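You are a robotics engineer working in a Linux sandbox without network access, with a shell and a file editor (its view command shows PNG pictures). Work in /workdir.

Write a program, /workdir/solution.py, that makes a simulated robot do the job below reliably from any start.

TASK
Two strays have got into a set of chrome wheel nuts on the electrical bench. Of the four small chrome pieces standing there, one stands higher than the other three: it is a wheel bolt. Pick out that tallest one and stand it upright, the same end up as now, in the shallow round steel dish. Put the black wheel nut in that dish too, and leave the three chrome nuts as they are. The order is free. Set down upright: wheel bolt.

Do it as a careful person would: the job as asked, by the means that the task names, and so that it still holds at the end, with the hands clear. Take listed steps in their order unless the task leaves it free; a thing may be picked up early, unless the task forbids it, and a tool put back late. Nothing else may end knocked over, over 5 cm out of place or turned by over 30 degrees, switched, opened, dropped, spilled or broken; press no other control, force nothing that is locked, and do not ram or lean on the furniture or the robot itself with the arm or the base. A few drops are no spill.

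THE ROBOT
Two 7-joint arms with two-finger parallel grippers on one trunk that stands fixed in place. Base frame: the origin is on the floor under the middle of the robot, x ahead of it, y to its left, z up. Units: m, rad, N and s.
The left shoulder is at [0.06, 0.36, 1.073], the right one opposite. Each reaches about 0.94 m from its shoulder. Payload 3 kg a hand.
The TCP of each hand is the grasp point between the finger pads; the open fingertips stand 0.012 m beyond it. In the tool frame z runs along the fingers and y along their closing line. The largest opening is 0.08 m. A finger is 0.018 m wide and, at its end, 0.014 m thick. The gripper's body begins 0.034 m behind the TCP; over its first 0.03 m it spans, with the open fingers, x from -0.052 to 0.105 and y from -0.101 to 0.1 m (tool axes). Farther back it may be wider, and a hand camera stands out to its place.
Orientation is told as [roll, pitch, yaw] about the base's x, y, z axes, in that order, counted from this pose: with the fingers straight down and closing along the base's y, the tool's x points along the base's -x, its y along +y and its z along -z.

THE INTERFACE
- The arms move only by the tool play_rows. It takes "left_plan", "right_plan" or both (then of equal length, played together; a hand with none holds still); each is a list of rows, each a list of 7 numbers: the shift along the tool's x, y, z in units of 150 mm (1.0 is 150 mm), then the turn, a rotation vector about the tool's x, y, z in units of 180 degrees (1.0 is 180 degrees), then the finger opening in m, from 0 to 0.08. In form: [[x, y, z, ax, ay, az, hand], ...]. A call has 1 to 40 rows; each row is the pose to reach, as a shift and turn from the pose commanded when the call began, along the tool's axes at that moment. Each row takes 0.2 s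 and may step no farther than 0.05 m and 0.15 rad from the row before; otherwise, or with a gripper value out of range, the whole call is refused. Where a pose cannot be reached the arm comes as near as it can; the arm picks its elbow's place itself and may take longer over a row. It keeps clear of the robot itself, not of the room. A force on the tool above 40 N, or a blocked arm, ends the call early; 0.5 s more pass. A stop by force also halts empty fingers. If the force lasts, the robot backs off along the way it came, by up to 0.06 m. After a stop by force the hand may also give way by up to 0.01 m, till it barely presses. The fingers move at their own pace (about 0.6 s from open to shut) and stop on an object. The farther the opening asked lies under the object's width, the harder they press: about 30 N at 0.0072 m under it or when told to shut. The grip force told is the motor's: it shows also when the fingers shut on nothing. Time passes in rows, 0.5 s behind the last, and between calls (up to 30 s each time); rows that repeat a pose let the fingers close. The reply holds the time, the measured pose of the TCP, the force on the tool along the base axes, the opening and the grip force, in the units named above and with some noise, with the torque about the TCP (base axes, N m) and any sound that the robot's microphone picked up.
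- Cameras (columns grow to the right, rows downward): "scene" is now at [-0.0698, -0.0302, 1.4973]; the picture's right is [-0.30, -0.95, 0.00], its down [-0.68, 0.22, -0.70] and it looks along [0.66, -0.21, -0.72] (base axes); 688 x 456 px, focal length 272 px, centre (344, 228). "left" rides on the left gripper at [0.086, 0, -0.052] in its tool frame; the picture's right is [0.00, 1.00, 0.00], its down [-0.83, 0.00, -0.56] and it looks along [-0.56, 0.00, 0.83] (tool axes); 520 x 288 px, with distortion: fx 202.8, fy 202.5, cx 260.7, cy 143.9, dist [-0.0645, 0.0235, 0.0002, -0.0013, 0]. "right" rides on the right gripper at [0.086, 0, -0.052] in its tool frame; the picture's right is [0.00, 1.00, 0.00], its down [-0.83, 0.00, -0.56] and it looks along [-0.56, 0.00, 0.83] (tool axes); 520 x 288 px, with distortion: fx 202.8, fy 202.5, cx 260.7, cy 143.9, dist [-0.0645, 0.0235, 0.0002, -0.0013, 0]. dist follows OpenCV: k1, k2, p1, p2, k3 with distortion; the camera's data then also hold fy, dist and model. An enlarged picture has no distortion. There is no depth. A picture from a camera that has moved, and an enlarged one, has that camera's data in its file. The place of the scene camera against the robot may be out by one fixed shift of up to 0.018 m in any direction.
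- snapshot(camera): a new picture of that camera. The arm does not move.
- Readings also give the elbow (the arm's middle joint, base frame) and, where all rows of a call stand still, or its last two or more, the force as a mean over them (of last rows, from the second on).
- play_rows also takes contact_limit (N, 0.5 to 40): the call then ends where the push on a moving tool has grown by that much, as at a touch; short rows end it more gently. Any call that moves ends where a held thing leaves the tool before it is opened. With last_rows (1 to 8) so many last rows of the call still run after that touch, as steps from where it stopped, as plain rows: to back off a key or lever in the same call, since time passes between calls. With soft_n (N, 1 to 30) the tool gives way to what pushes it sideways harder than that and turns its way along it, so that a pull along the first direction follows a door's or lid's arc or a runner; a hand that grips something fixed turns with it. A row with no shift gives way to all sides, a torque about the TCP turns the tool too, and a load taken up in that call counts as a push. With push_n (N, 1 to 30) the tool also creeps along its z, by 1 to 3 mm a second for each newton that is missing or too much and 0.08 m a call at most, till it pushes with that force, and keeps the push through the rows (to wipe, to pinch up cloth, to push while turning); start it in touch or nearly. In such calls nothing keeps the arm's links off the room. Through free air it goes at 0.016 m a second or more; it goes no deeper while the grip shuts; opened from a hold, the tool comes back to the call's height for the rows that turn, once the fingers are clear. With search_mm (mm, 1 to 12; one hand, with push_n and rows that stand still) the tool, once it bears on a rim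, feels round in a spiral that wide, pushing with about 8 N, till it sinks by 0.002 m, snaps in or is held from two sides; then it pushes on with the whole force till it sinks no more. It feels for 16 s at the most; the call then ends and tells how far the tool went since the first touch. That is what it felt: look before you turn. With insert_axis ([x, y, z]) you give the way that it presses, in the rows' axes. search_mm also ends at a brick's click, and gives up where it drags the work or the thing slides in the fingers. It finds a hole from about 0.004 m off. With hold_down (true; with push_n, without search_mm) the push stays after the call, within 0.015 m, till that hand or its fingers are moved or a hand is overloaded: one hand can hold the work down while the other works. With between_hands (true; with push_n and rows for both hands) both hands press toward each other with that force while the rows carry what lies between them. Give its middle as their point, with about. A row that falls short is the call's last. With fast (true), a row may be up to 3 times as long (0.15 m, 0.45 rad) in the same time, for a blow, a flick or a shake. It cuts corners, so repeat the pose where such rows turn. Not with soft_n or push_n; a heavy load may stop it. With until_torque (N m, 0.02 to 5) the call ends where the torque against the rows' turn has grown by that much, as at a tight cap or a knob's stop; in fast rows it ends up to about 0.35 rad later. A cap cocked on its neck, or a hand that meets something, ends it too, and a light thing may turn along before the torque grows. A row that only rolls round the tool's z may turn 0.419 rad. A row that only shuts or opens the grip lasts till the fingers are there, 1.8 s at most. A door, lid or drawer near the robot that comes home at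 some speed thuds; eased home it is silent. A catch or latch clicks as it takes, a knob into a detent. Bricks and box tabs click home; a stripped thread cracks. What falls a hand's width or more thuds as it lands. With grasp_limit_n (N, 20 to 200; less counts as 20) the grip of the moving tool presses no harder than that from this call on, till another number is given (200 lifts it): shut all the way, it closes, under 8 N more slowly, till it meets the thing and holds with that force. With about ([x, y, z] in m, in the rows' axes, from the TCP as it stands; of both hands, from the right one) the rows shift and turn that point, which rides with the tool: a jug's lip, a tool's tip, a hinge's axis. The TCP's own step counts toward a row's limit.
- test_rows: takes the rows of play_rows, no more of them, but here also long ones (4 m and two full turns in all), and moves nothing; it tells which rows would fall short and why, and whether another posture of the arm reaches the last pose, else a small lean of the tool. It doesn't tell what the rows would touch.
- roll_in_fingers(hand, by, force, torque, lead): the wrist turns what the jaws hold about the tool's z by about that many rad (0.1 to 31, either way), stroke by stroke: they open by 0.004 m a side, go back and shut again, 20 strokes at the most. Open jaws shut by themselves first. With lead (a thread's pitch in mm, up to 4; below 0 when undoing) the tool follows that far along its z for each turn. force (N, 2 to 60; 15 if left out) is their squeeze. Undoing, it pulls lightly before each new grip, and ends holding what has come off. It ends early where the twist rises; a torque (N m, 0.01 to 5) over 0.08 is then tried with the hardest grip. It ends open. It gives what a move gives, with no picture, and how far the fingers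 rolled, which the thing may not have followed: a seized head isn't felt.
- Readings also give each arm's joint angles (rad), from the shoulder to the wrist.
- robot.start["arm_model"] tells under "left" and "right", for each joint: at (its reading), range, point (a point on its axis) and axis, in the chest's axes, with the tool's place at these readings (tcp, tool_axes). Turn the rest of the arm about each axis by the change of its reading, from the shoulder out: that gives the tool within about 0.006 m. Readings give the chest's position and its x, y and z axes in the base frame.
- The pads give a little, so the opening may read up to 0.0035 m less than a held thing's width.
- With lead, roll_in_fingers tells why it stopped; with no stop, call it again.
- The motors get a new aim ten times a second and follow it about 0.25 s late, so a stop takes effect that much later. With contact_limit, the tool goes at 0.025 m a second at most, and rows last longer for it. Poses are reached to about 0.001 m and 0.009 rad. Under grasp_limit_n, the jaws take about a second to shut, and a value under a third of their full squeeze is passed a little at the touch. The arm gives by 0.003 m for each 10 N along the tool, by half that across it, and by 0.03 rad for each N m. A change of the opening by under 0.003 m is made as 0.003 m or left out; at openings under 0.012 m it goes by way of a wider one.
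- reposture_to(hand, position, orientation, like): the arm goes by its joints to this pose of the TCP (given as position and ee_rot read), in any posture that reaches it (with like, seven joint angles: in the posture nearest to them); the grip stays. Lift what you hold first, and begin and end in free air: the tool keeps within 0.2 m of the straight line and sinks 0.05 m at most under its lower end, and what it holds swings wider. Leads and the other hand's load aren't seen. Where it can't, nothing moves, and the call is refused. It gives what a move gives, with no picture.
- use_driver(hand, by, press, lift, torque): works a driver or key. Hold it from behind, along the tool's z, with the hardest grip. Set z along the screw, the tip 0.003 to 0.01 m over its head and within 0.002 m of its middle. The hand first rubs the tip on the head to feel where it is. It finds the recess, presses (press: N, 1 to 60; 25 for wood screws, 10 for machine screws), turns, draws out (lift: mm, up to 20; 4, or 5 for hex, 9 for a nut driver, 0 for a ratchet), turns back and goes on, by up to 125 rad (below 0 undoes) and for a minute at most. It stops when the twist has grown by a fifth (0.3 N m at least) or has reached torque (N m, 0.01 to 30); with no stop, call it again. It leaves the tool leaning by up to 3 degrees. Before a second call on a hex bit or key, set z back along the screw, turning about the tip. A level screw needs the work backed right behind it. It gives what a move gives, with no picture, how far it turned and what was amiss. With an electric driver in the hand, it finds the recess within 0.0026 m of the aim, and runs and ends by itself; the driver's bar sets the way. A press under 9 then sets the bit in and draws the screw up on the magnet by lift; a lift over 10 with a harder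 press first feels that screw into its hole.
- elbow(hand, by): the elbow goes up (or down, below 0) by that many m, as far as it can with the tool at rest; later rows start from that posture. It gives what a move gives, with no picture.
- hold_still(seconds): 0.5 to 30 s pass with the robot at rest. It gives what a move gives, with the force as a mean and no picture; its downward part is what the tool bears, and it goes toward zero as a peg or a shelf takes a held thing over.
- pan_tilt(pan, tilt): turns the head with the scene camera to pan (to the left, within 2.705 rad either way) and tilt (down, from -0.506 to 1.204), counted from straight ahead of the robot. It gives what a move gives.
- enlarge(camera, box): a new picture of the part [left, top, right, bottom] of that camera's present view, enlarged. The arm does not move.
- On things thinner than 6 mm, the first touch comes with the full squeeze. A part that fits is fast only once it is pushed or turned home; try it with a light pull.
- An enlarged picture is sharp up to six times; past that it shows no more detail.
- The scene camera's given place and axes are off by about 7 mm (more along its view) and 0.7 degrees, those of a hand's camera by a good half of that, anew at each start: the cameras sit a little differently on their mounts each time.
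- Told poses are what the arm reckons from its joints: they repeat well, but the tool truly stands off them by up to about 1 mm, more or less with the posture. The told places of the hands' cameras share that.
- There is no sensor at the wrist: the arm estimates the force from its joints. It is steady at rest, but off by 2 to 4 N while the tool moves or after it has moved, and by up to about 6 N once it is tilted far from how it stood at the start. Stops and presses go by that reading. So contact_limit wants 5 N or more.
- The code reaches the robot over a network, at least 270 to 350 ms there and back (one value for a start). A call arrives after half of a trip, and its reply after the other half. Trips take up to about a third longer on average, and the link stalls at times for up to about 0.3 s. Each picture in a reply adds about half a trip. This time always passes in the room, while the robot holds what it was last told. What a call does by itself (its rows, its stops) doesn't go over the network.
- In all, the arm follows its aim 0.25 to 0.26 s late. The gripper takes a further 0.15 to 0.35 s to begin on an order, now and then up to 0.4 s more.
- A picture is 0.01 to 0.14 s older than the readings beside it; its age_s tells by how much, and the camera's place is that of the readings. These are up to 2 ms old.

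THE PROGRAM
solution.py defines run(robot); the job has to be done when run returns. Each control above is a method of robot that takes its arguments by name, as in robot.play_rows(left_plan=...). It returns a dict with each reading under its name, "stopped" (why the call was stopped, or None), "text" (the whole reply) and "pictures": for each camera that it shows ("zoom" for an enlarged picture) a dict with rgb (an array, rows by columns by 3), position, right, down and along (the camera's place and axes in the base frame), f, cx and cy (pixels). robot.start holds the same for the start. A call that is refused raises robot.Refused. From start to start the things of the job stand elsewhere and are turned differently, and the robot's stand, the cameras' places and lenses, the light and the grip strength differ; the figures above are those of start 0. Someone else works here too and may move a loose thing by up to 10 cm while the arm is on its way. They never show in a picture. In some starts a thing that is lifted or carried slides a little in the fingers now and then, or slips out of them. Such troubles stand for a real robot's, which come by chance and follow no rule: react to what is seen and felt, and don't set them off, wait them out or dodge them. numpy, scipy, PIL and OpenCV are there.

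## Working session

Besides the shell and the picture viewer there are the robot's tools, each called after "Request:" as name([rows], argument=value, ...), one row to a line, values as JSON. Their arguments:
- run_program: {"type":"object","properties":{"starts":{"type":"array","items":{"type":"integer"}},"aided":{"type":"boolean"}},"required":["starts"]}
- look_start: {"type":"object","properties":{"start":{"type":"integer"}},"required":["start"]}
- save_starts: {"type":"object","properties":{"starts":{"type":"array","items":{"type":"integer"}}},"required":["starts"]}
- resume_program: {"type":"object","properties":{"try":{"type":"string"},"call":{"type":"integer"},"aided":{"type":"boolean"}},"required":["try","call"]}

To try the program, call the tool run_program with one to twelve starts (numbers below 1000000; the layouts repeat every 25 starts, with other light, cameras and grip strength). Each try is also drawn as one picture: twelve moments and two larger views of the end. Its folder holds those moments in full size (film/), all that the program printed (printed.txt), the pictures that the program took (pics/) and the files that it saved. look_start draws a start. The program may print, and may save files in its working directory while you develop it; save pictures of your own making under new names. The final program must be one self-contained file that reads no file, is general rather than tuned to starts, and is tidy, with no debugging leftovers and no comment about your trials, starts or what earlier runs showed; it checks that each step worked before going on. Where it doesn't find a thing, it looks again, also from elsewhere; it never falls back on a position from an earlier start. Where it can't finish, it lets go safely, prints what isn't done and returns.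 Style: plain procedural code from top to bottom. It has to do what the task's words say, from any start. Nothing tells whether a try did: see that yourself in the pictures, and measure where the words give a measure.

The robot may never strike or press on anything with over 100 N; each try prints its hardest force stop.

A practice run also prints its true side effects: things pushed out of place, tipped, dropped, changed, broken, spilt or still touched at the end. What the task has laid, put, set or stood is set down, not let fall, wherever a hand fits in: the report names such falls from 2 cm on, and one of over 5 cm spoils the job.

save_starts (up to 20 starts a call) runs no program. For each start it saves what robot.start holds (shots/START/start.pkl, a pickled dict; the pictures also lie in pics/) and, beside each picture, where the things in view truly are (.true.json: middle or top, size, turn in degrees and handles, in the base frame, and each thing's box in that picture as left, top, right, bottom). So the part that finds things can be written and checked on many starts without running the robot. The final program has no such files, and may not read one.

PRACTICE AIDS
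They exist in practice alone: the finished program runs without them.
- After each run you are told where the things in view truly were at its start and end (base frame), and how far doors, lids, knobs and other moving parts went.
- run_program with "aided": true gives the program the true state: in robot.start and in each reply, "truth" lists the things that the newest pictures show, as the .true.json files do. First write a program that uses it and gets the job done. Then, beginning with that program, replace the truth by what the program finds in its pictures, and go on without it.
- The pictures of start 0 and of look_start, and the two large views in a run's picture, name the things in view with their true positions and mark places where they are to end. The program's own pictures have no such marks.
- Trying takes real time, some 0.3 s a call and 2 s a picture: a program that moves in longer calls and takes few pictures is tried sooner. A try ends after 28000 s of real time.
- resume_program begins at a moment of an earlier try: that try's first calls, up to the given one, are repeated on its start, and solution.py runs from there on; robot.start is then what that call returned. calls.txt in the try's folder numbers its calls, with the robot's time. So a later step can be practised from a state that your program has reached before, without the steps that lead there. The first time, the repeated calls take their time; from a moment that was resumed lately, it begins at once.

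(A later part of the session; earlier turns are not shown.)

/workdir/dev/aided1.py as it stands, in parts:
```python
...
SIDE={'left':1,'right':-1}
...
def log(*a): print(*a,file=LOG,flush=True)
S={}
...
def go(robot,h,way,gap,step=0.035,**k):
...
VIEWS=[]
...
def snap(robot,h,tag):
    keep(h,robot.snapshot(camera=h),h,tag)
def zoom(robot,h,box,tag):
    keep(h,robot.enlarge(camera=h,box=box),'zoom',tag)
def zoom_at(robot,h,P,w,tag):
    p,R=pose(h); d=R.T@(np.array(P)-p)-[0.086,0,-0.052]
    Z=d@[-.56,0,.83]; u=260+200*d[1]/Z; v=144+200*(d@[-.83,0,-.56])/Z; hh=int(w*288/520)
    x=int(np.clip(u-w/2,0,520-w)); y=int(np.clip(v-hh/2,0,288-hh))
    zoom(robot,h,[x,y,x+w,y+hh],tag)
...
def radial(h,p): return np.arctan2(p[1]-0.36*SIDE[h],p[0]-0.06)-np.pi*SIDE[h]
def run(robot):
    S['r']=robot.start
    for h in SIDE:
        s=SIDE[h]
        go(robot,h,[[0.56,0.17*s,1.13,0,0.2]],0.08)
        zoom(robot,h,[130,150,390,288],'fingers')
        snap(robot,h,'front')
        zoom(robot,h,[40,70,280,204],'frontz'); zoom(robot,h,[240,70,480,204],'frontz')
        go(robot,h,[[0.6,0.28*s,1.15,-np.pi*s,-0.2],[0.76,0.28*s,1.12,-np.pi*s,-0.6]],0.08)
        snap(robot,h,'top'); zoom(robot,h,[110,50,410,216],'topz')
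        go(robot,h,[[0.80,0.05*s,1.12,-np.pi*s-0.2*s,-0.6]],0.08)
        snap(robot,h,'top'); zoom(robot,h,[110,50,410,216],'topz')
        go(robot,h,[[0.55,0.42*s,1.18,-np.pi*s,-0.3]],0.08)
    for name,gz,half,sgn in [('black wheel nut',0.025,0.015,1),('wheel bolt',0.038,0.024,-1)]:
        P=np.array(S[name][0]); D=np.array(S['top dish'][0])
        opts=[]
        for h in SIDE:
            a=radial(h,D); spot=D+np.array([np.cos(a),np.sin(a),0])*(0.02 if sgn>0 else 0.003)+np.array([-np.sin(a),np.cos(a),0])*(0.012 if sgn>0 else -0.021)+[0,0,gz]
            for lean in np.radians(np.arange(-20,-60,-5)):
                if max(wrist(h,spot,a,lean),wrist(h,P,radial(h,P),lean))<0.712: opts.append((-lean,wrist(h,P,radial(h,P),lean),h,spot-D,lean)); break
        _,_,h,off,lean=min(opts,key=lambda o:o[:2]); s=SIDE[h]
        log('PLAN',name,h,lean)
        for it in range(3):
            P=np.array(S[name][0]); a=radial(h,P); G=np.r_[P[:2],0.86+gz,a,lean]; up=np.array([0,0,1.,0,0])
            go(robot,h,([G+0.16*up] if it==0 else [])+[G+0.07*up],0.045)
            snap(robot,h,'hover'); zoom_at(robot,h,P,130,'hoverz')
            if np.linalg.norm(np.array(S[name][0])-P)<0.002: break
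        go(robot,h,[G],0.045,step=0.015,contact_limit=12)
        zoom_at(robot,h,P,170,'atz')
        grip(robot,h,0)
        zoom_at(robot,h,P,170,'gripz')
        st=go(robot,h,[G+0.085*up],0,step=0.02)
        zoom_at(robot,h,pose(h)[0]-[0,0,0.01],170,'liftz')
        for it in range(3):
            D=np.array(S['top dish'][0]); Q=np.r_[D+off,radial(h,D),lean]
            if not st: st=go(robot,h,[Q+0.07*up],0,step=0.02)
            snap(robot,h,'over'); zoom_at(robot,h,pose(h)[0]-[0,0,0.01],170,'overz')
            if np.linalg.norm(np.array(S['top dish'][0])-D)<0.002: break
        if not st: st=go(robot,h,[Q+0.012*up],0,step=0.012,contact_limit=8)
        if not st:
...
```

View /workdir/view/a.png

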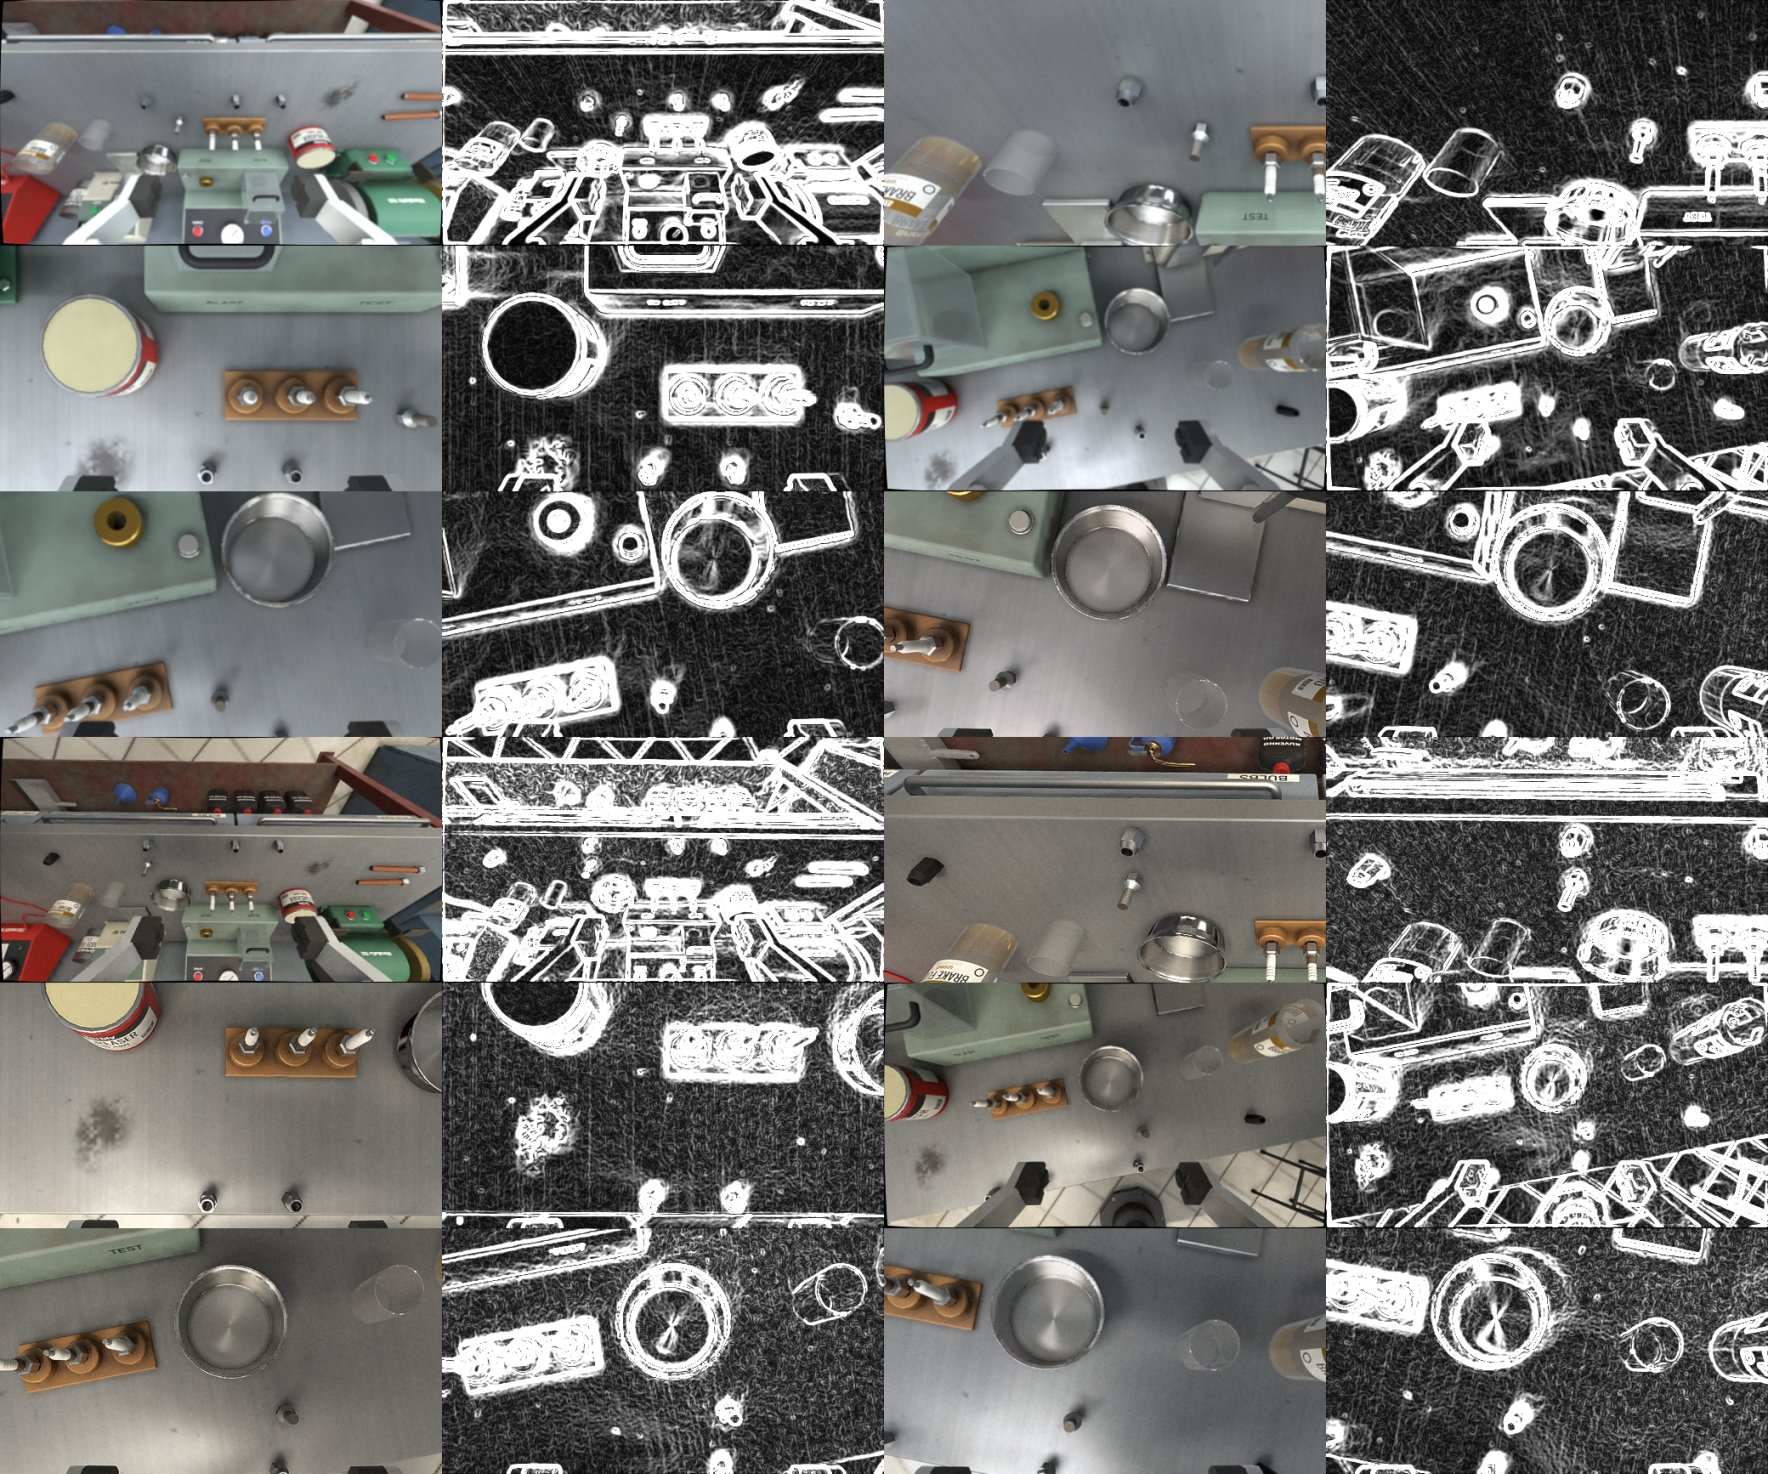

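```bash
cd /workdir; python3 - <<'E'
s=open('dev/aided1.py').read()
s=s[:s.index("def run(robot):")]
s+='''def run(robot):
    S['r']=robot.start
    rng=np.random.default_rng(int(robot.start['left_position'][0]*1e4))
    for h in SIDE:
        s=SIDE[h]
        go(robot,h,[[0.55,0.19*s,1.13,0,0.2]],0.08)
        zoom(robot,h,[130,150,390,288],'fingers')
        zoom(robot,h,[20,70,290,220],'frontz'); zoom(robot,h,[230,70,500,220],'frontz')
        go(robot,h,[[0.6,0.25*s,1.15,-np.pi*s,-0.3]],0.08)
        for dx,dy in [(0,0.04),(0,0),(0,-0.04),(-0.04,0)]:
            go(robot,h,[[0.74+dx,(0.19+dy)*s,1.14,-np.pi*s,-0.6]],0.08)
            zoom(robot,h,[70,0,450,210],'stereo')
        go(robot,h,[[0.55,0.42*s,1.18,-np.pi*s,-0.3]],0.08)
    up=np.array([0,0,1.,0,0])
    for name,gz in [('black wheel nut',0.037),('wheel bolt',0.053)]:
        P=np.array(S[name][0]); h='left' if P[1]>0 else 'right'; s=SIDE[h]
        G=np.r_[P[:2],0.86+gz,radial(h,P),-0.45]
        a=rng.uniform(0,2*np.pi); d=np.array([np.cos(a),np.sin(a),0,0,0])
        if P[0]<0.7: d[0]=abs(d[0])
        go(robot,h,[G+0.16*up,G+0.05*up],0.0)
        snap(robot,h,'x'); P=np.array(S[name][0]); G[:2]=P[:2]
        go(robot,h,[G+0.05*up-0.03*d,G-0.03*d],0.0,step=0.02)
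        go(robot,h,[G+0.008*d],0.0,step=0.005)
        go(robot,h,[G+0.15*up],0.08)
        robot.hold_still(seconds=1.5)
        zoom(robot,h,[70,30,450,240],'lying')
        P=np.array(S[name][0]); G[:2]=P[:2]
        log('LYING',[t for t in VIEWS[-1]['truth'] if t['name']==name])
        go(robot,h,[G+0.05*up],0.08)
        zoom_at(robot,h,P,200,'lyingz')
        go(robot,h,[G+0.16*up,[0.55,0.42*s,1.18,-np.pi*s,-0.3]],0.08)
'''
open('solution.py','w').write(s)
E
```

```text
(no output)
```

Request:
run_program(starts=[25,28,31,37,38,39], aided=true)

```text
start 25: the program ran to its end; ended at 78 s after 50 calls; force stops 0; side effects: none; picture: runs/007_start25/film.png
truly, at the start (base frame, m): wheel bolt middle [0.778, -0.02, 0.884], turned 172.0 degrees; top dish top [0.892, 0.025, 0.874], turned -1.0 degrees; black wheel nut middle [0.759, -0.252, 0.875], turned 100.0 degrees; chrome wheel nut middle [0.711, 0.2, 0.875], turned 0.0 degrees; chrome wheel nut middle [0.711, 0.3, 0.875], turned 0.0 degrees; chrome wheel nut middle [0.711, 0.0, 0.875], turned 0.0 degrees
truly, at the end (base frame, m): wheel bolt middle [0.778, -0.02, 0.884], turned 174.0 degrees; top dish top [0.892, 0.025, 0.874], turned -1.0 degrees; black wheel nut middle [0.787, -0.242, 0.875], turned 99.0 degrees; chrome wheel nut middle [0.711, 0.3, 0.875], turned 0.0 degrees; chrome wheel nut middle [0.711, 0.2, 0.875], turned 0.0 degrees
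truly, parts that move: blast guard turns from 0 (shut) to 100 (open) degrees: -0 at the start, -0 to -0 on the way, -0 at the end; fluid tester probe slides from 0 (shut) to 70 (open) mm: 0 at the start, 0 to 0 on the way, 0 at the end; bulbs drawer slides from 0 (shut) to 374 (open) mm: 0 at the start, 0 to 0 on the way, 0 at the end; hand tools drawer slides from 0 (shut) to 374 (open) mm: 0 at the start, 0 to 0 on the way, 0 at the end

start 28: the program ran to its end; ended at 78 s after 50 calls; force stops 0; side effects: wheel bolt tipped; picture: runs/007_start28/film.png
truly, at the start (base frame, m): wheel bolt middle [0.764, 0.062, 0.884], turned -74.0 degrees; top dish top [0.914, -0.03, 0.874], turned 86.0 degrees; black wheel nut middle [0.683, -0.303, 0.875], turned -19.0 degrees; chrome wheel nut middle [0.699, 0.2, 0.875], turned 0.0 degrees; sooty spark plug middle [0.79, 0.2, 0.907], turned 0.0 degrees; sooty spark plug middle [0.79, 0.255, 0.907], turned 0.0 degrees; chrome wheel nut middle [0.699, 0.3, 0.875], turned 0.0 degrees; new spark plug middle [0.79, 0.145, 0.907], turned 0.0 degrees; spark plug stand middle [0.79, 0.2, 0.871], turned -90.0 degrees; blast guard middle [0.959, 0.28, 0.997], turned to -0.0 degrees (shut 0.0, open 100.0); chrome wheel nut middle [0.699, 0.0, 0.875], turned 0.0 degrees; degreaser dab can middle [0.84, 0.41, 0.897], turned -90.0 degrees; brake fluid sample jar middle [0.81, -0.27, 0.915], turned -90.0 degrees; sample cup middle [0.79, -0.15, 0.89], turned 0.0 degrees
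truly, at the end (base frame, m): wheel bolt middle [0.807, 0.077, 0.868], turned -71.0 degrees; top dish top [0.914, -0.03, 0.874], turned 86.0 degrees; black wheel nut middle [0.69, -0.27, 0.875], turned 4.0 degrees; chrome wheel nut middle [0.699, 0.3, 0.875], turned 0.0 degrees; sooty spark plug middle [0.79, 0.255, 0.907], turned 0.0 degrees; chrome wheel nut middle [0.699, 0.2, 0.875], turned 0.0 degrees; degreaser dab can middle [0.84, 0.41, 0.897], turned -90.0 degrees; brake fluid sample jar middle [0.81, -0.27, 0.915], turned -90.0 degrees; rusty long bolt middle [0.69, 0.635, 0.87], turned -90.0 degrees; red charger clip middle [0.785, -0.57, 0.871], turned -90.0 degrees; sooty spark plug middle [0.79, 0.2, 0.907], turned 0.0 degrees; rusty long bolt middle [0.747, 0.635, 0.87], turned -84.0 degrees
truly, parts that move: blast guard turns from 0 (shut) to 100 (open) degrees: -0 at the start, -0 to -0 on the way, -0 at the end; plug blast key slides from 0 (shut) to 4 (open) mm: -0 at the start, -0 to -0 on the way, -0 at the end; plug spark key slides from 0 (shut) to 4 (open) mm: -0 at the start, -0 to -0 on the way, -0 at the end; fluid tester probe slides from 0 (shut) to 70 (open) mm: 0 at the start, 0 to 0 on the way, 0 at the end; fluid test key slides from 0 (shut) to 4 (open) mm: -0 at the start, -0 to -0 on the way, -0 at the end; bulbs drawer slides from 0 (shut) to 374 (open) mm: 0 at the start, 0 to 0 on the way, 0 at the end; hand tools drawer slides from 0 (shut) to 374 (open) mm: 0 at the start, 0 to 0 on the way, 0 at the end

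start 31: the program ran to its end; ended at 83 s after 50 calls; force stops 0; side effects: wheel bolt tipped; picture: runs/007_start31/film.png
truly, at the start (base frame, m): wheel bolt middle [0.811, 0.227, 0.884], turned -38.0 degrees; top dish top [0.916, 0.073, 0.874], turned 43.0 degrees; black wheel nut middle [0.796, -0.045, 0.875], turned 168.0 degrees; sample cup middle [0.89, -0.1, 0.89], turned 0.0 degrees; brake fluid sample jar middle [0.91, -0.22, 0.915], turned -90.0 degrees; chrome wheel nut middle [0.77, 0.292, 0.875], turned 0.0 degrees; chrome wheel nut middle [0.77, 0.092, 0.875], turned 0.0 degrees
truly, at the end (base frame, m): wheel bolt middle [0.844, 0.222, 0.87], turned -92.0 degrees; top dish top [0.916, 0.073, 0.874], turned 43.0 degrees; black wheel nut middle [0.841, -0.003, 0.875], turned 143.0 degrees; chrome wheel nut middle [0.77, 0.392, 0.875], turned 0.0 degrees; chrome wheel nut middle [0.77, 0.292, 0.875], turned 0.0 degrees
truly, parts that move: blast guard turns from 0 (shut) to 100 (open) degrees: -0 at the start, -0 to -0 on the way, -0 at the end; fluid tester probe slides from 0 (shut) to 70 (open) mm: 0 at the start, 0 to 0 on the way, 0 at the end; fluid test key slides from 0 (shut) to 4 (open) mm: -0 at the start, -0 to -0 on the way, -0 at the end; bulbs drawer slides from 0 (shut) to 374 (open) mm: 0 at the start, 0 to 0 on the way, 0 at the end; spark plugs drawer slides from 0 (shut) to 374 (open) mm: 0 at the start, 0 to 0 on the way, 0 at the end

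start 37: the program ran to its end; ended at 79 s after 50 calls; force stops 0; side effects: wheel bolt tipped; picture: runs/007_start37/film.png
truly, at the start (base frame, m): wheel bolt middle [0.607, 0.383, 0.884], turned -167.0 degrees; top dish top [0.829, 0.041, 0.874], turned 130.0 degrees; black wheel nut middle [0.624, -0.103, 0.875], turned -97.0 degrees; chrome wheel nut middle [0.619, 0.25, 0.875], turned 0.0 degrees; chrome wheel nut middle [0.619, 0.35, 0.875], turned 0.0 degrees; brake fluid sample jar middle [0.81, -0.22, 0.915], turned -90.0 degrees; sooty spark plug middle [0.79, 0.25, 0.907], turned 0.0 degrees; sooty spark plug middle [0.79, 0.305, 0.907], turned 0.0 degrees; new spark plug middle [0.79, 0.195, 0.907], turned 0.0 degrees; chrome wheel nut middle [0.619, 0.05, 0.875], turned 0.0 degrees; sample cup middle [0.79, -0.1, 0.89], turned 0.0 degrees; spark plug stand middle [0.79, 0.25, 0.871], turned -90.0 degrees
truly, at the end (base frame, m): wheel bolt middle [0.642, 0.414, 0.868], turned 121.0 degrees; top dish top [0.829, 0.041, 0.874], turned 130.0 degrees; black wheel nut middle [0.685, -0.107, 0.875], turned -98.0 degrees; chrome wheel nut middle [0.619, 0.35, 0.875], turned 0.0 degrees; chrome wheel nut middle [0.619, 0.25, 0.875], turned 0.0 degrees; sooty spark plug middle [0.79, 0.305, 0.907], turned 0.0 degrees; red charger clip middle [0.785, -0.52, 0.871], turned -90.0 degrees; sooty spark plug middle [0.79, 0.25, 0.907], turned 0.0 degrees; degreaser dab can middle [0.84, 0.46, 0.897], turned -90.0 degrees; motorcycle battery middle [0.79, -0.65, 0.919], turned -90.0 degrees; brake fluid sample jar middle [0.81, -0.22, 0.915], turned -90.0 degrees; spark plug stand middle [0.79, 0.25, 0.871], turned -90.0 degrees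; new spark plug middle [0.79, 0.195, 0.907], turned 0.0 degrees; rusty long bolt middle [0.69, 0.685, 0.87], turned -90.0 degrees
truly, parts that move: blast guard turns from 0 (shut) to 100 (open) degrees: -0 at the start, -0 to -0 on the way, -0 at the end; plug spark key slides from 0 (shut) to 4 (open) mm: -0 at the start, -0 to -0 on the way, -0 at the end; fluid tester probe slides from 0 (shut) to 70 (open) mm: 0 at the start, 0 to 0 on the way, 0 at the end; fluid test key slides from 0 (shut) to 4 (open) mm: -0 at the start, -0 to -0 on the way, -0 at the end; bulbs drawer slides from 0 (shut) to 374 (open) mm: 0 at the start, 0 to 0 on the way, 0 at the end; spark plugs drawer slides from 0 (shut) to 374 (open) mm: 0 at the start, 0 to 0 on the way, 0 at the end; grinder stop key slides from 0 (shut) to 4 (open) mm: -0 at the start, -0 to -0 on the way, -0 at the end

start 38: the program ran to its end; ended at 80 s after 50 calls; force stops 0; side effects: wheel bolt tipped; picture: runs/007_start38/film.png
truly, at the start (base frame, m): wheel bolt middle [0.614, -0.122, 0.884], turned 47.0 degrees; top dish top [0.824, -0.067, 0.874], turned 158.0 degrees; black wheel nut middle [0.62, -0.296, 0.875], turned 153.0 degrees; chrome wheel nut middle [0.613, 0.15, 0.875], turned 0.0 degrees; chrome wheel nut middle [0.613, 0.25, 0.875], turned 0.0 degrees; sooty spark plug middle [0.79, 0.15, 0.907], turned 0.0 degrees; sooty spark plug middle [0.79, 0.205, 0.907], turned 0.0 degrees; new spark plug middle [0.79, 0.095, 0.907], turned 0.0 degrees; spark plug stand middle [0.79, 0.15, 0.871], turned -90.0 degrees; chrome wheel nut middle [0.613, -0.05, 0.875], turned 0.0 degrees; blast guard middle [0.959, 0.23, 0.997], turned to -0.0 degrees (shut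 0.0, open 100.0); degreaser dab can middle [0.84, 0.36, 0.897], turned -90.0 degrees; steel parts dish middle [0.824, -0.067, 0.885], turned 158.0 degrees
truly, at the end (base frame, m): wheel bolt middle [0.648, -0.153, 0.868], turned 47.0 degrees; top dish top [0.824, -0.067, 0.874], turned 158.0 degrees; black wheel nut middle [0.651, -0.304, 0.875], turned 158.0 degrees; chrome wheel nut middle [0.613, 0.25, 0.875], turned 0.0 degrees; rusty long bolt middle [0.69, 0.585, 0.87], turned -90.0 degrees; brake fluid sample jar middle [0.81, -0.32, 0.915], turned -90.0 degrees; rusty long bolt middle [0.747, 0.585, 0.87], turned -84.0 degrees; degreaser dab can middle [0.84, 0.36, 0.897], turned -90.0 degrees; chrome wheel nut middle [0.613, 0.15, 0.875], turned 0.0 degrees; sooty spark plug middle [0.79, 0.205, 0.907], turned 0.0 degrees; red charger clip middle [0.785, -0.62, 0.871], turned -90.0 degrees; sample cup middle [0.79, -0.2, 0.89], turned 0.0 degrees
truly, parts that move: blast guard turns from 0 (shut) to 100 (open) degrees: -0 at the start, -0 to -0 on the way, -0 at the end; plug spark key slides from 0 (shut) to 4 (open) mm: -0 at the start, -0 to -0 on the way, -0 at the end; grinder stop key slides from 0 (shut) to 4 (open) mm: -0 at the start, -0 to -0 on the way, -0 at the end; grinder wheels turns from 0 (shut) to 360 (open) degrees: 0 at the start, 0 to 0 on the way, 0 at the end; fluid tester probe slides from 0 (shut) to 70 (open) mm: 0 at the start, 0 to 0 on the way, 0 at the end; fluid test key slides from 0 (shut) to 4 (open) mm: -0 at the start, -0 to -0 on the way, -0 at the end; bulbs drawer slides from 0 (shut) to 374 (open) mm: 0 at the start, 0 to 0 on the way, 0 at the end

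start 39: the program ran to its end; ended at 80 s after 50 calls; force stops 0; side effects: wheel bolt tipped; picture: runs/007_start39/film.png
truly, at the start (base frame, m): wheel bolt middle [0.748, 0.031, 0.884], turned 85.0 degrees; top dish top [0.839, -0.033, 0.874], turned 99.0 degrees; black wheel nut middle [0.631, -0.074, 0.875], turned 34.0 degrees; chrome wheel nut middle [0.67, 0.229, 0.875], turned 0.0 degrees; sooty spark plug middle [0.79, 0.255, 0.907], turned 0.0 degrees; sooty spark plug middle [0.79, 0.2, 0.907], turned 0.0 degrees; chrome wheel nut middle [0.67, 0.329, 0.875], turned 0.0 degrees; new spark plug middle [0.79, 0.145, 0.907], turned 0.0 degrees; brake fluid sample jar middle [0.81, -0.27, 0.915], turned -90.0 degrees; spark plug stand middle [0.79, 0.2, 0.871], turned -90.0 degrees; blast guard middle [0.959, 0.28, 0.997], turned to -0.0 degrees (shut 0.0, open 100.0); chrome wheel nut middle [0.67, 0.029, 0.875], turned 0.0 degrees; sample cup middle [0.79, -0.15, 0.89], turned 0.0 degrees; degreaser dab can middle [0.84, 0.41, 0.897], turned -90.0 degrees; red charger clip middle [0.785, -0.57, 0.871], turned -90.0 degrees
truly, at the end (base frame, m): wheel bolt middle [0.734, 0.075, 0.868], turned 14.0 degrees; top dish top [0.839, -0.033, 0.874], turned 99.0 degrees; black wheel nut middle [0.713, -0.059, 0.875], turned 38.0 degrees; chrome wheel nut middle [0.67, 0.329, 0.875], turned 0.0 degrees; chrome wheel nut middle [0.67, 0.229, 0.875], turned 0.0 degrees; sooty spark plug middle [0.79, 0.255, 0.907], turned 0.0 degrees; degreaser dab can middle [0.84, 0.41, 0.897], turned -90.0 degrees; brake fluid sample jar middle [0.81, -0.27, 0.915], turned -90.0 degrees; rusty long bolt middle [0.69, 0.635, 0.87], turned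 -90.0 degrees; red charger clip middle [0.785, -0.57, 0.871], turned -90.0 degrees; sooty spark plug middle [0.79, 0.2, 0.907], turned 0.0 degrees; rusty long bolt middle [0.747, 0.635, 0.87], turned -84.0 degrees
truly, parts that move: blast guard turns from 0 (shut) to 100 (open) degrees: -0 at the start, -0 to -0 on the way, -0 at the end; plug blast key slides from 0 (shut) to 4 (open) mm: -0 at the start, -0 to -0 on the way, -0 at the end; plug spark key slides from 0 (shut) to 4 (open) mm: -0 at the start, -0 to -0 on the way, -0 at the end; fluid tester probe slides from 0 (shut) to 70 (open) mm: 0 at the start, 0 to 0 on the way, 0 at the end; fluid test key slides from 0 (shut) to 4 (open) mm: -0 at the start, -0 to -0 on the way, -0 at the end; bulbs drawer slides from 0 (shut) to 374 (open) mm: 0 at the start, 0 to 0 on the way, 0 at the end
```

```bash
cd /workdir && ls -la . dev runs && cat dev/vis.py
```

```text
.:
total 40
drwxr-xr-x  8 agent agent 4096 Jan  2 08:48 .
drwxr-xr-x 22 root  root  4096 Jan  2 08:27 ..
drwxr-xr-x  2 agent agent 4096 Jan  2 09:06 dev
drwxr-xr-x  2 agent agent 4096 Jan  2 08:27 pics
drwxr-xr-x 23 agent agent 4096 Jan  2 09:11 runs
drwxr-xr-x 17 agent agent 4096 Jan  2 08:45 shots
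-rw-r--r--  1 agent agent 4454 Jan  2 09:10 solution.py
drwxr-xr-x  3 agent agent 4096 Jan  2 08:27 start0
drwxr-xr-x  2 agent agent 4096 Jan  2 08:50 view

dev:
total 36
drwxr-xr-x 2 agent agent 4096 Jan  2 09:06 .
drwxr-xr-x 8 agent agent 4096 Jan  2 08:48 ..
-rw-r--r-- 1 agent agent 5703 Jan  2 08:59 aided1.py
-rw-r--r-- 1 agent agent 1472 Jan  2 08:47 lib0.py
-rw-r--r-- 1 agent agent  590 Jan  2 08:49 mont.py
-rw-r--r-- 1 agent agent  700 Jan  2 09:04 show.py
-rw-r--r-- 1 agent agent 4858 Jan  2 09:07 vis.py

runs:
total 92
drwxr-xr-x 23 agent agent 4096 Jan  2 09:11 .
drwxr-xr-x  8 agent agent 4096 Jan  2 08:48 ..
drwxr-xr-x  4 agent agent 4096 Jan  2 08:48 002_start0
drwxr-xr-x  4 agent agent 4096 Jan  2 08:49 003_start0
drwxr-xr-x  4 agent agent 4096 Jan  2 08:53 004_start4
drwxr-xr-x  4 agent agent 4096 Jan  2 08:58 005_start2
drwxr-xr-x  4 agent agent 4096 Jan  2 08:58 005_start4
drwxr-xr-x  4 agent agent 4096 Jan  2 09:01 006_start0
drwxr-xr-x  4 agent agent 4096 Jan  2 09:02 006_start1
drwxr-xr-x  4 agent agent 4096 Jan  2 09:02 006_start10
drwxr-xr-x  4 agent agent 4096 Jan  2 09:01 006_start11
drwxr-xr-x  4 agent agent 4096 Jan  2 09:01 006_start3
drwxr-xr-x  4 agent agent 4096 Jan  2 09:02 006_start5
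drwxr-xr-x  4 agent agent 4096 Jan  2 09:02 006_start6
drwxr-xr-x  4 agent agent 4096 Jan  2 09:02 006_start7
drwxr-xr-x  4 agent agent 4096 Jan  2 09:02 006_start8
drwxr-xr-x  4 agent agent 4096 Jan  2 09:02 006_start9
drwxr-xr-x  4 agent agent 4096 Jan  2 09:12 007_start25
drwxr-xr-x  4 agent agent 4096 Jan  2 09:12 007_start28
drwxr-xr-x  4 agent agent 4096 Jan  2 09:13 007_start31
drwxr-xr-x  4 agent agent 4096 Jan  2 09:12 007_start37
drwxr-xr-x  4 agent agent 4096 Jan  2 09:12 007_start38
drwxr-xr-x  4 agent agent 4096 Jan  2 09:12 007_start39
import numpy as np, cv2, pickle, glob
from scipy.optimize import minimize
UP=np.array([0,0,1.])
def mkview(d,off=np.zeros(3)):
    c=d['cam']; p,R=d['pose']
    return dict(rgb=d['rgb'],eye=c['position']+R@off,axes=np.array([c['right'],c['down'],c['along']]),f=c['f'],centre=np.array([c['cx'],c['cy']]),maps={},tcp=p,R=R,gap=d['gap'],tag=d['tag'],truth=d['truth'],hand=d['hand'])
def project(v,P):
    c=(P-v['eye'])@v['axes'].T
    return c[...,:2]/np.maximum(c[...,2:],1e-3)*v['f']+v['centre']-0.5
def edge_map(v,sigma):
    sigma=2**(round(2*np.log2(max(sigma,1.0)))/2)
    if sigma not in v['maps']:
        im=cv2.GaussianBlur(v['rgb'].astype('f4'),(0,0),sigma)
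        gx=cv2.Sobel(im,-1,1,0); gy=cv2.Sobel(im,-1,0,1)
        xx,yy,xy=(gx*gx).sum(2),(gy*gy).sum(2),(gx*gy).sum(2)
        e=xx+yy
        norm=0.5*e+0.5*cv2.GaussianBlur(e,(0,0),2.5*sigma)+EPS*np.percentile(e,30)+FLOOR/sigma**2
        v['maps'][sigma]=np.dstack([(xx-yy)/norm,2*xy/norm]).astype('f4')
    return v['maps'][sigma]
EPS=6; FLOOR=150
def sample(im,uv):
    uv=uv.astype('f4'); sh=uv.shape[:-1]; uv=uv.reshape(-1,sh[-1],2)
    out=np.concatenate([cv2.remap(im,uv[i:i+30000],None,cv2.INTER_LINEAR) for i in range(0,len(uv),30000)])
    return out.reshape(sh+im.shape[2:])
def match(v,P,T,shifts,blur,each=False):
    uv=project(v,P); t=project(v,P+1e-4*T)-uv
    a=2*np.arctan2(t[:,1],t[:,0])
    m=edge_map(v,blur*v['f']/np.mean((P-v['eye'])@v['axes'][2]))
    s=sample(m,project(v,P+shifts[:,None]))
    s=-(s[...,0]*np.cos(a)+s[...,1]*np.sin(a))
    return s if each else s.mean(1)
def grid(*axes):
    return np.stack(np.meshgrid(*axes,indexing='ij'),-1).reshape(-1,len(axes))
def finger_edges(gap,G):
    w,za,zb,da,db,dc,do,zo=G
    segs=[((w,0.002,za),(w,do-.001,za)),((w,da,za-.001),(w,db,zb+.001)),((w,0.001,zb),(w,db-.001,zb)),((w-.001,dc,zb),(-w+.001,dc,zb)),((-w,0.001,zb),(-w,dc-.001,zb)),((w,do,za-.001),(w,zo,zb+.001))]
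    P=[];T=[]
    for s in (1,-1):
        for a,b in np.array(segs):
            for k in np.linspace(0,1,8):
                P.append((a+(b-a)*k+[0,gap/2,0])*[1,s,1]); T.append((b-a)*[1,s,1]/np.linalg.norm(b-a))
    return np.array(P),np.array(T)
G0=np.array([0.0086,0.0103,-0.0045,0.0087,0.0091,0.0078,0.0132,0.0140])
def calib(v,G=G0):
    P,T=finger_edges(v['gap'],G); P=v['tcp']+P@v['R'].T; T=T@v['R'].T
    best=np.zeros(3)
    for span,step,blur in [(0.012,0.001,0.0006),(0.0015,0.00025,0.0002)]:
        a=np.arange(-span,span+step/2,step); sh=best+grid(a,a,a)
        s=match(v,P,T,sh@v['R'].T,blur); best=sh[s.argmax()]
    return -best,s.max()
def load(run):
    return pickle.load(open(run+'/views.pkl','rb'))
def draw(v,P,im=None,col=(255,255,0),k=1):
    im=cv2.resize(v['rgb'],None,fx=k,fy=k,interpolation=cv2.INTER_CUBIC) if im is None else im
    for u in (project(v,P)+0.5)*k-0.5:
        if 0<=u[0]<im.shape[1]-1 and 0<=u[1]<im.shape[0]-1: im[int(round(u[1])),int(round(u[0]))]=col
    return im
def unit(a): return a/np.maximum(np.linalg.norm(a,axis=-1,keepdims=True),1e-9)
def outline(shape,foot,axis,eye,pitch=0.0015):
    prof=np.array(shape['profile'])
    to=eye-foot; u=unit(to-(to@axis)*axis); w=np.cross(axis,u)
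    P=[];T=[]
    for r,z in shape['rings']:
        b=np.linspace(0,2*np.pi,int(min(2*np.pi*r/pitch,72)),endpoint=False)[:,None]
        P.append(foot+z*axis+r*(np.cos(b)*u+np.sin(b)*w)); T.append(np.cos(b)*w-np.sin(b)*u)
    for (r0,z0),(r1,z1) in zip(prof[:-1],prof[1:]):
        if z1-z0<0.003: continue
        k=np.linspace(0.1,0.9,int(min((z1-z0)/pitch,16)))[:,None]
        c=(r0+(r1-r0)/(z1-z0)*(to@axis-z0))/(to@u)
        if abs(c)>=1: continue
        for s in (1,-1):
            n=c*u+s*np.sqrt(1-c*c)*w
            P.append(foot+(z0+k*(z1-z0))*axis+(r0+k*(r1-r0))*n); T.append(0*k+unit((z1-z0)*axis+(r1-r0)*n))
    P=np.vstack(P);T=np.vstack(T)
    q=P[:,None]+unit(eye-P)[:,None]*np.linspace(0.002,shape.get('deep',0.05),25)[:,None]-foot
    z=q@axis; r=np.linalg.norm(q-z[...,None]*axis,axis=2)
    wall=np.interp(z,prof[:,1],prof[:,0],left=-1,right=-1)
    inner=(r[:,:1]<wall[:,:1]-0.001)&shape.get('open',False)
    hid=(np.where(inner,r>wall,r<wall-0.0005)&(wall>0)).any(1)
    return P[~hid],T[~hid]
def bolt(g):
    rh,zh,rc,zc,rs,H=g
    return dict(profile=[(rh,0),(rh,zh),(rc,zh),(rs,zc),(rs,H)],rings=[(rh,0),(rc,zh),(rs,zc),(rs,H)])
def nut(g):
    rh,zh,rc,rt,ri,H=g
    return dict(profile=[(rh,0),(rh,zh),(rc,zh),(rt,H)],rings=[(rh,0),(rt,H),(ri,H)])
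def dish(g):
    rb,R,ri,rf,zf,H=g
    return dict(profile=[(rb,0.0),(R-0.003,H-0.002),(R,H-0.002),(R,H)],rings=[(R,H-0.001),(ri,H),(rf,zf)],open=True,deep=0.13)
BG=np.array([9.2,14,11,22,6,48])/1000; NG=np.array([10.3,21,9.5,7.5,6,30])/1000; DG=np.array([50,60,56,48,14,50])/1000
def truth(v,name):
    return [np.array(t.get('centre',t.get('top'))) for t in v['truth'] if t['name']==name and not t.get('tilt',0)>3]
```

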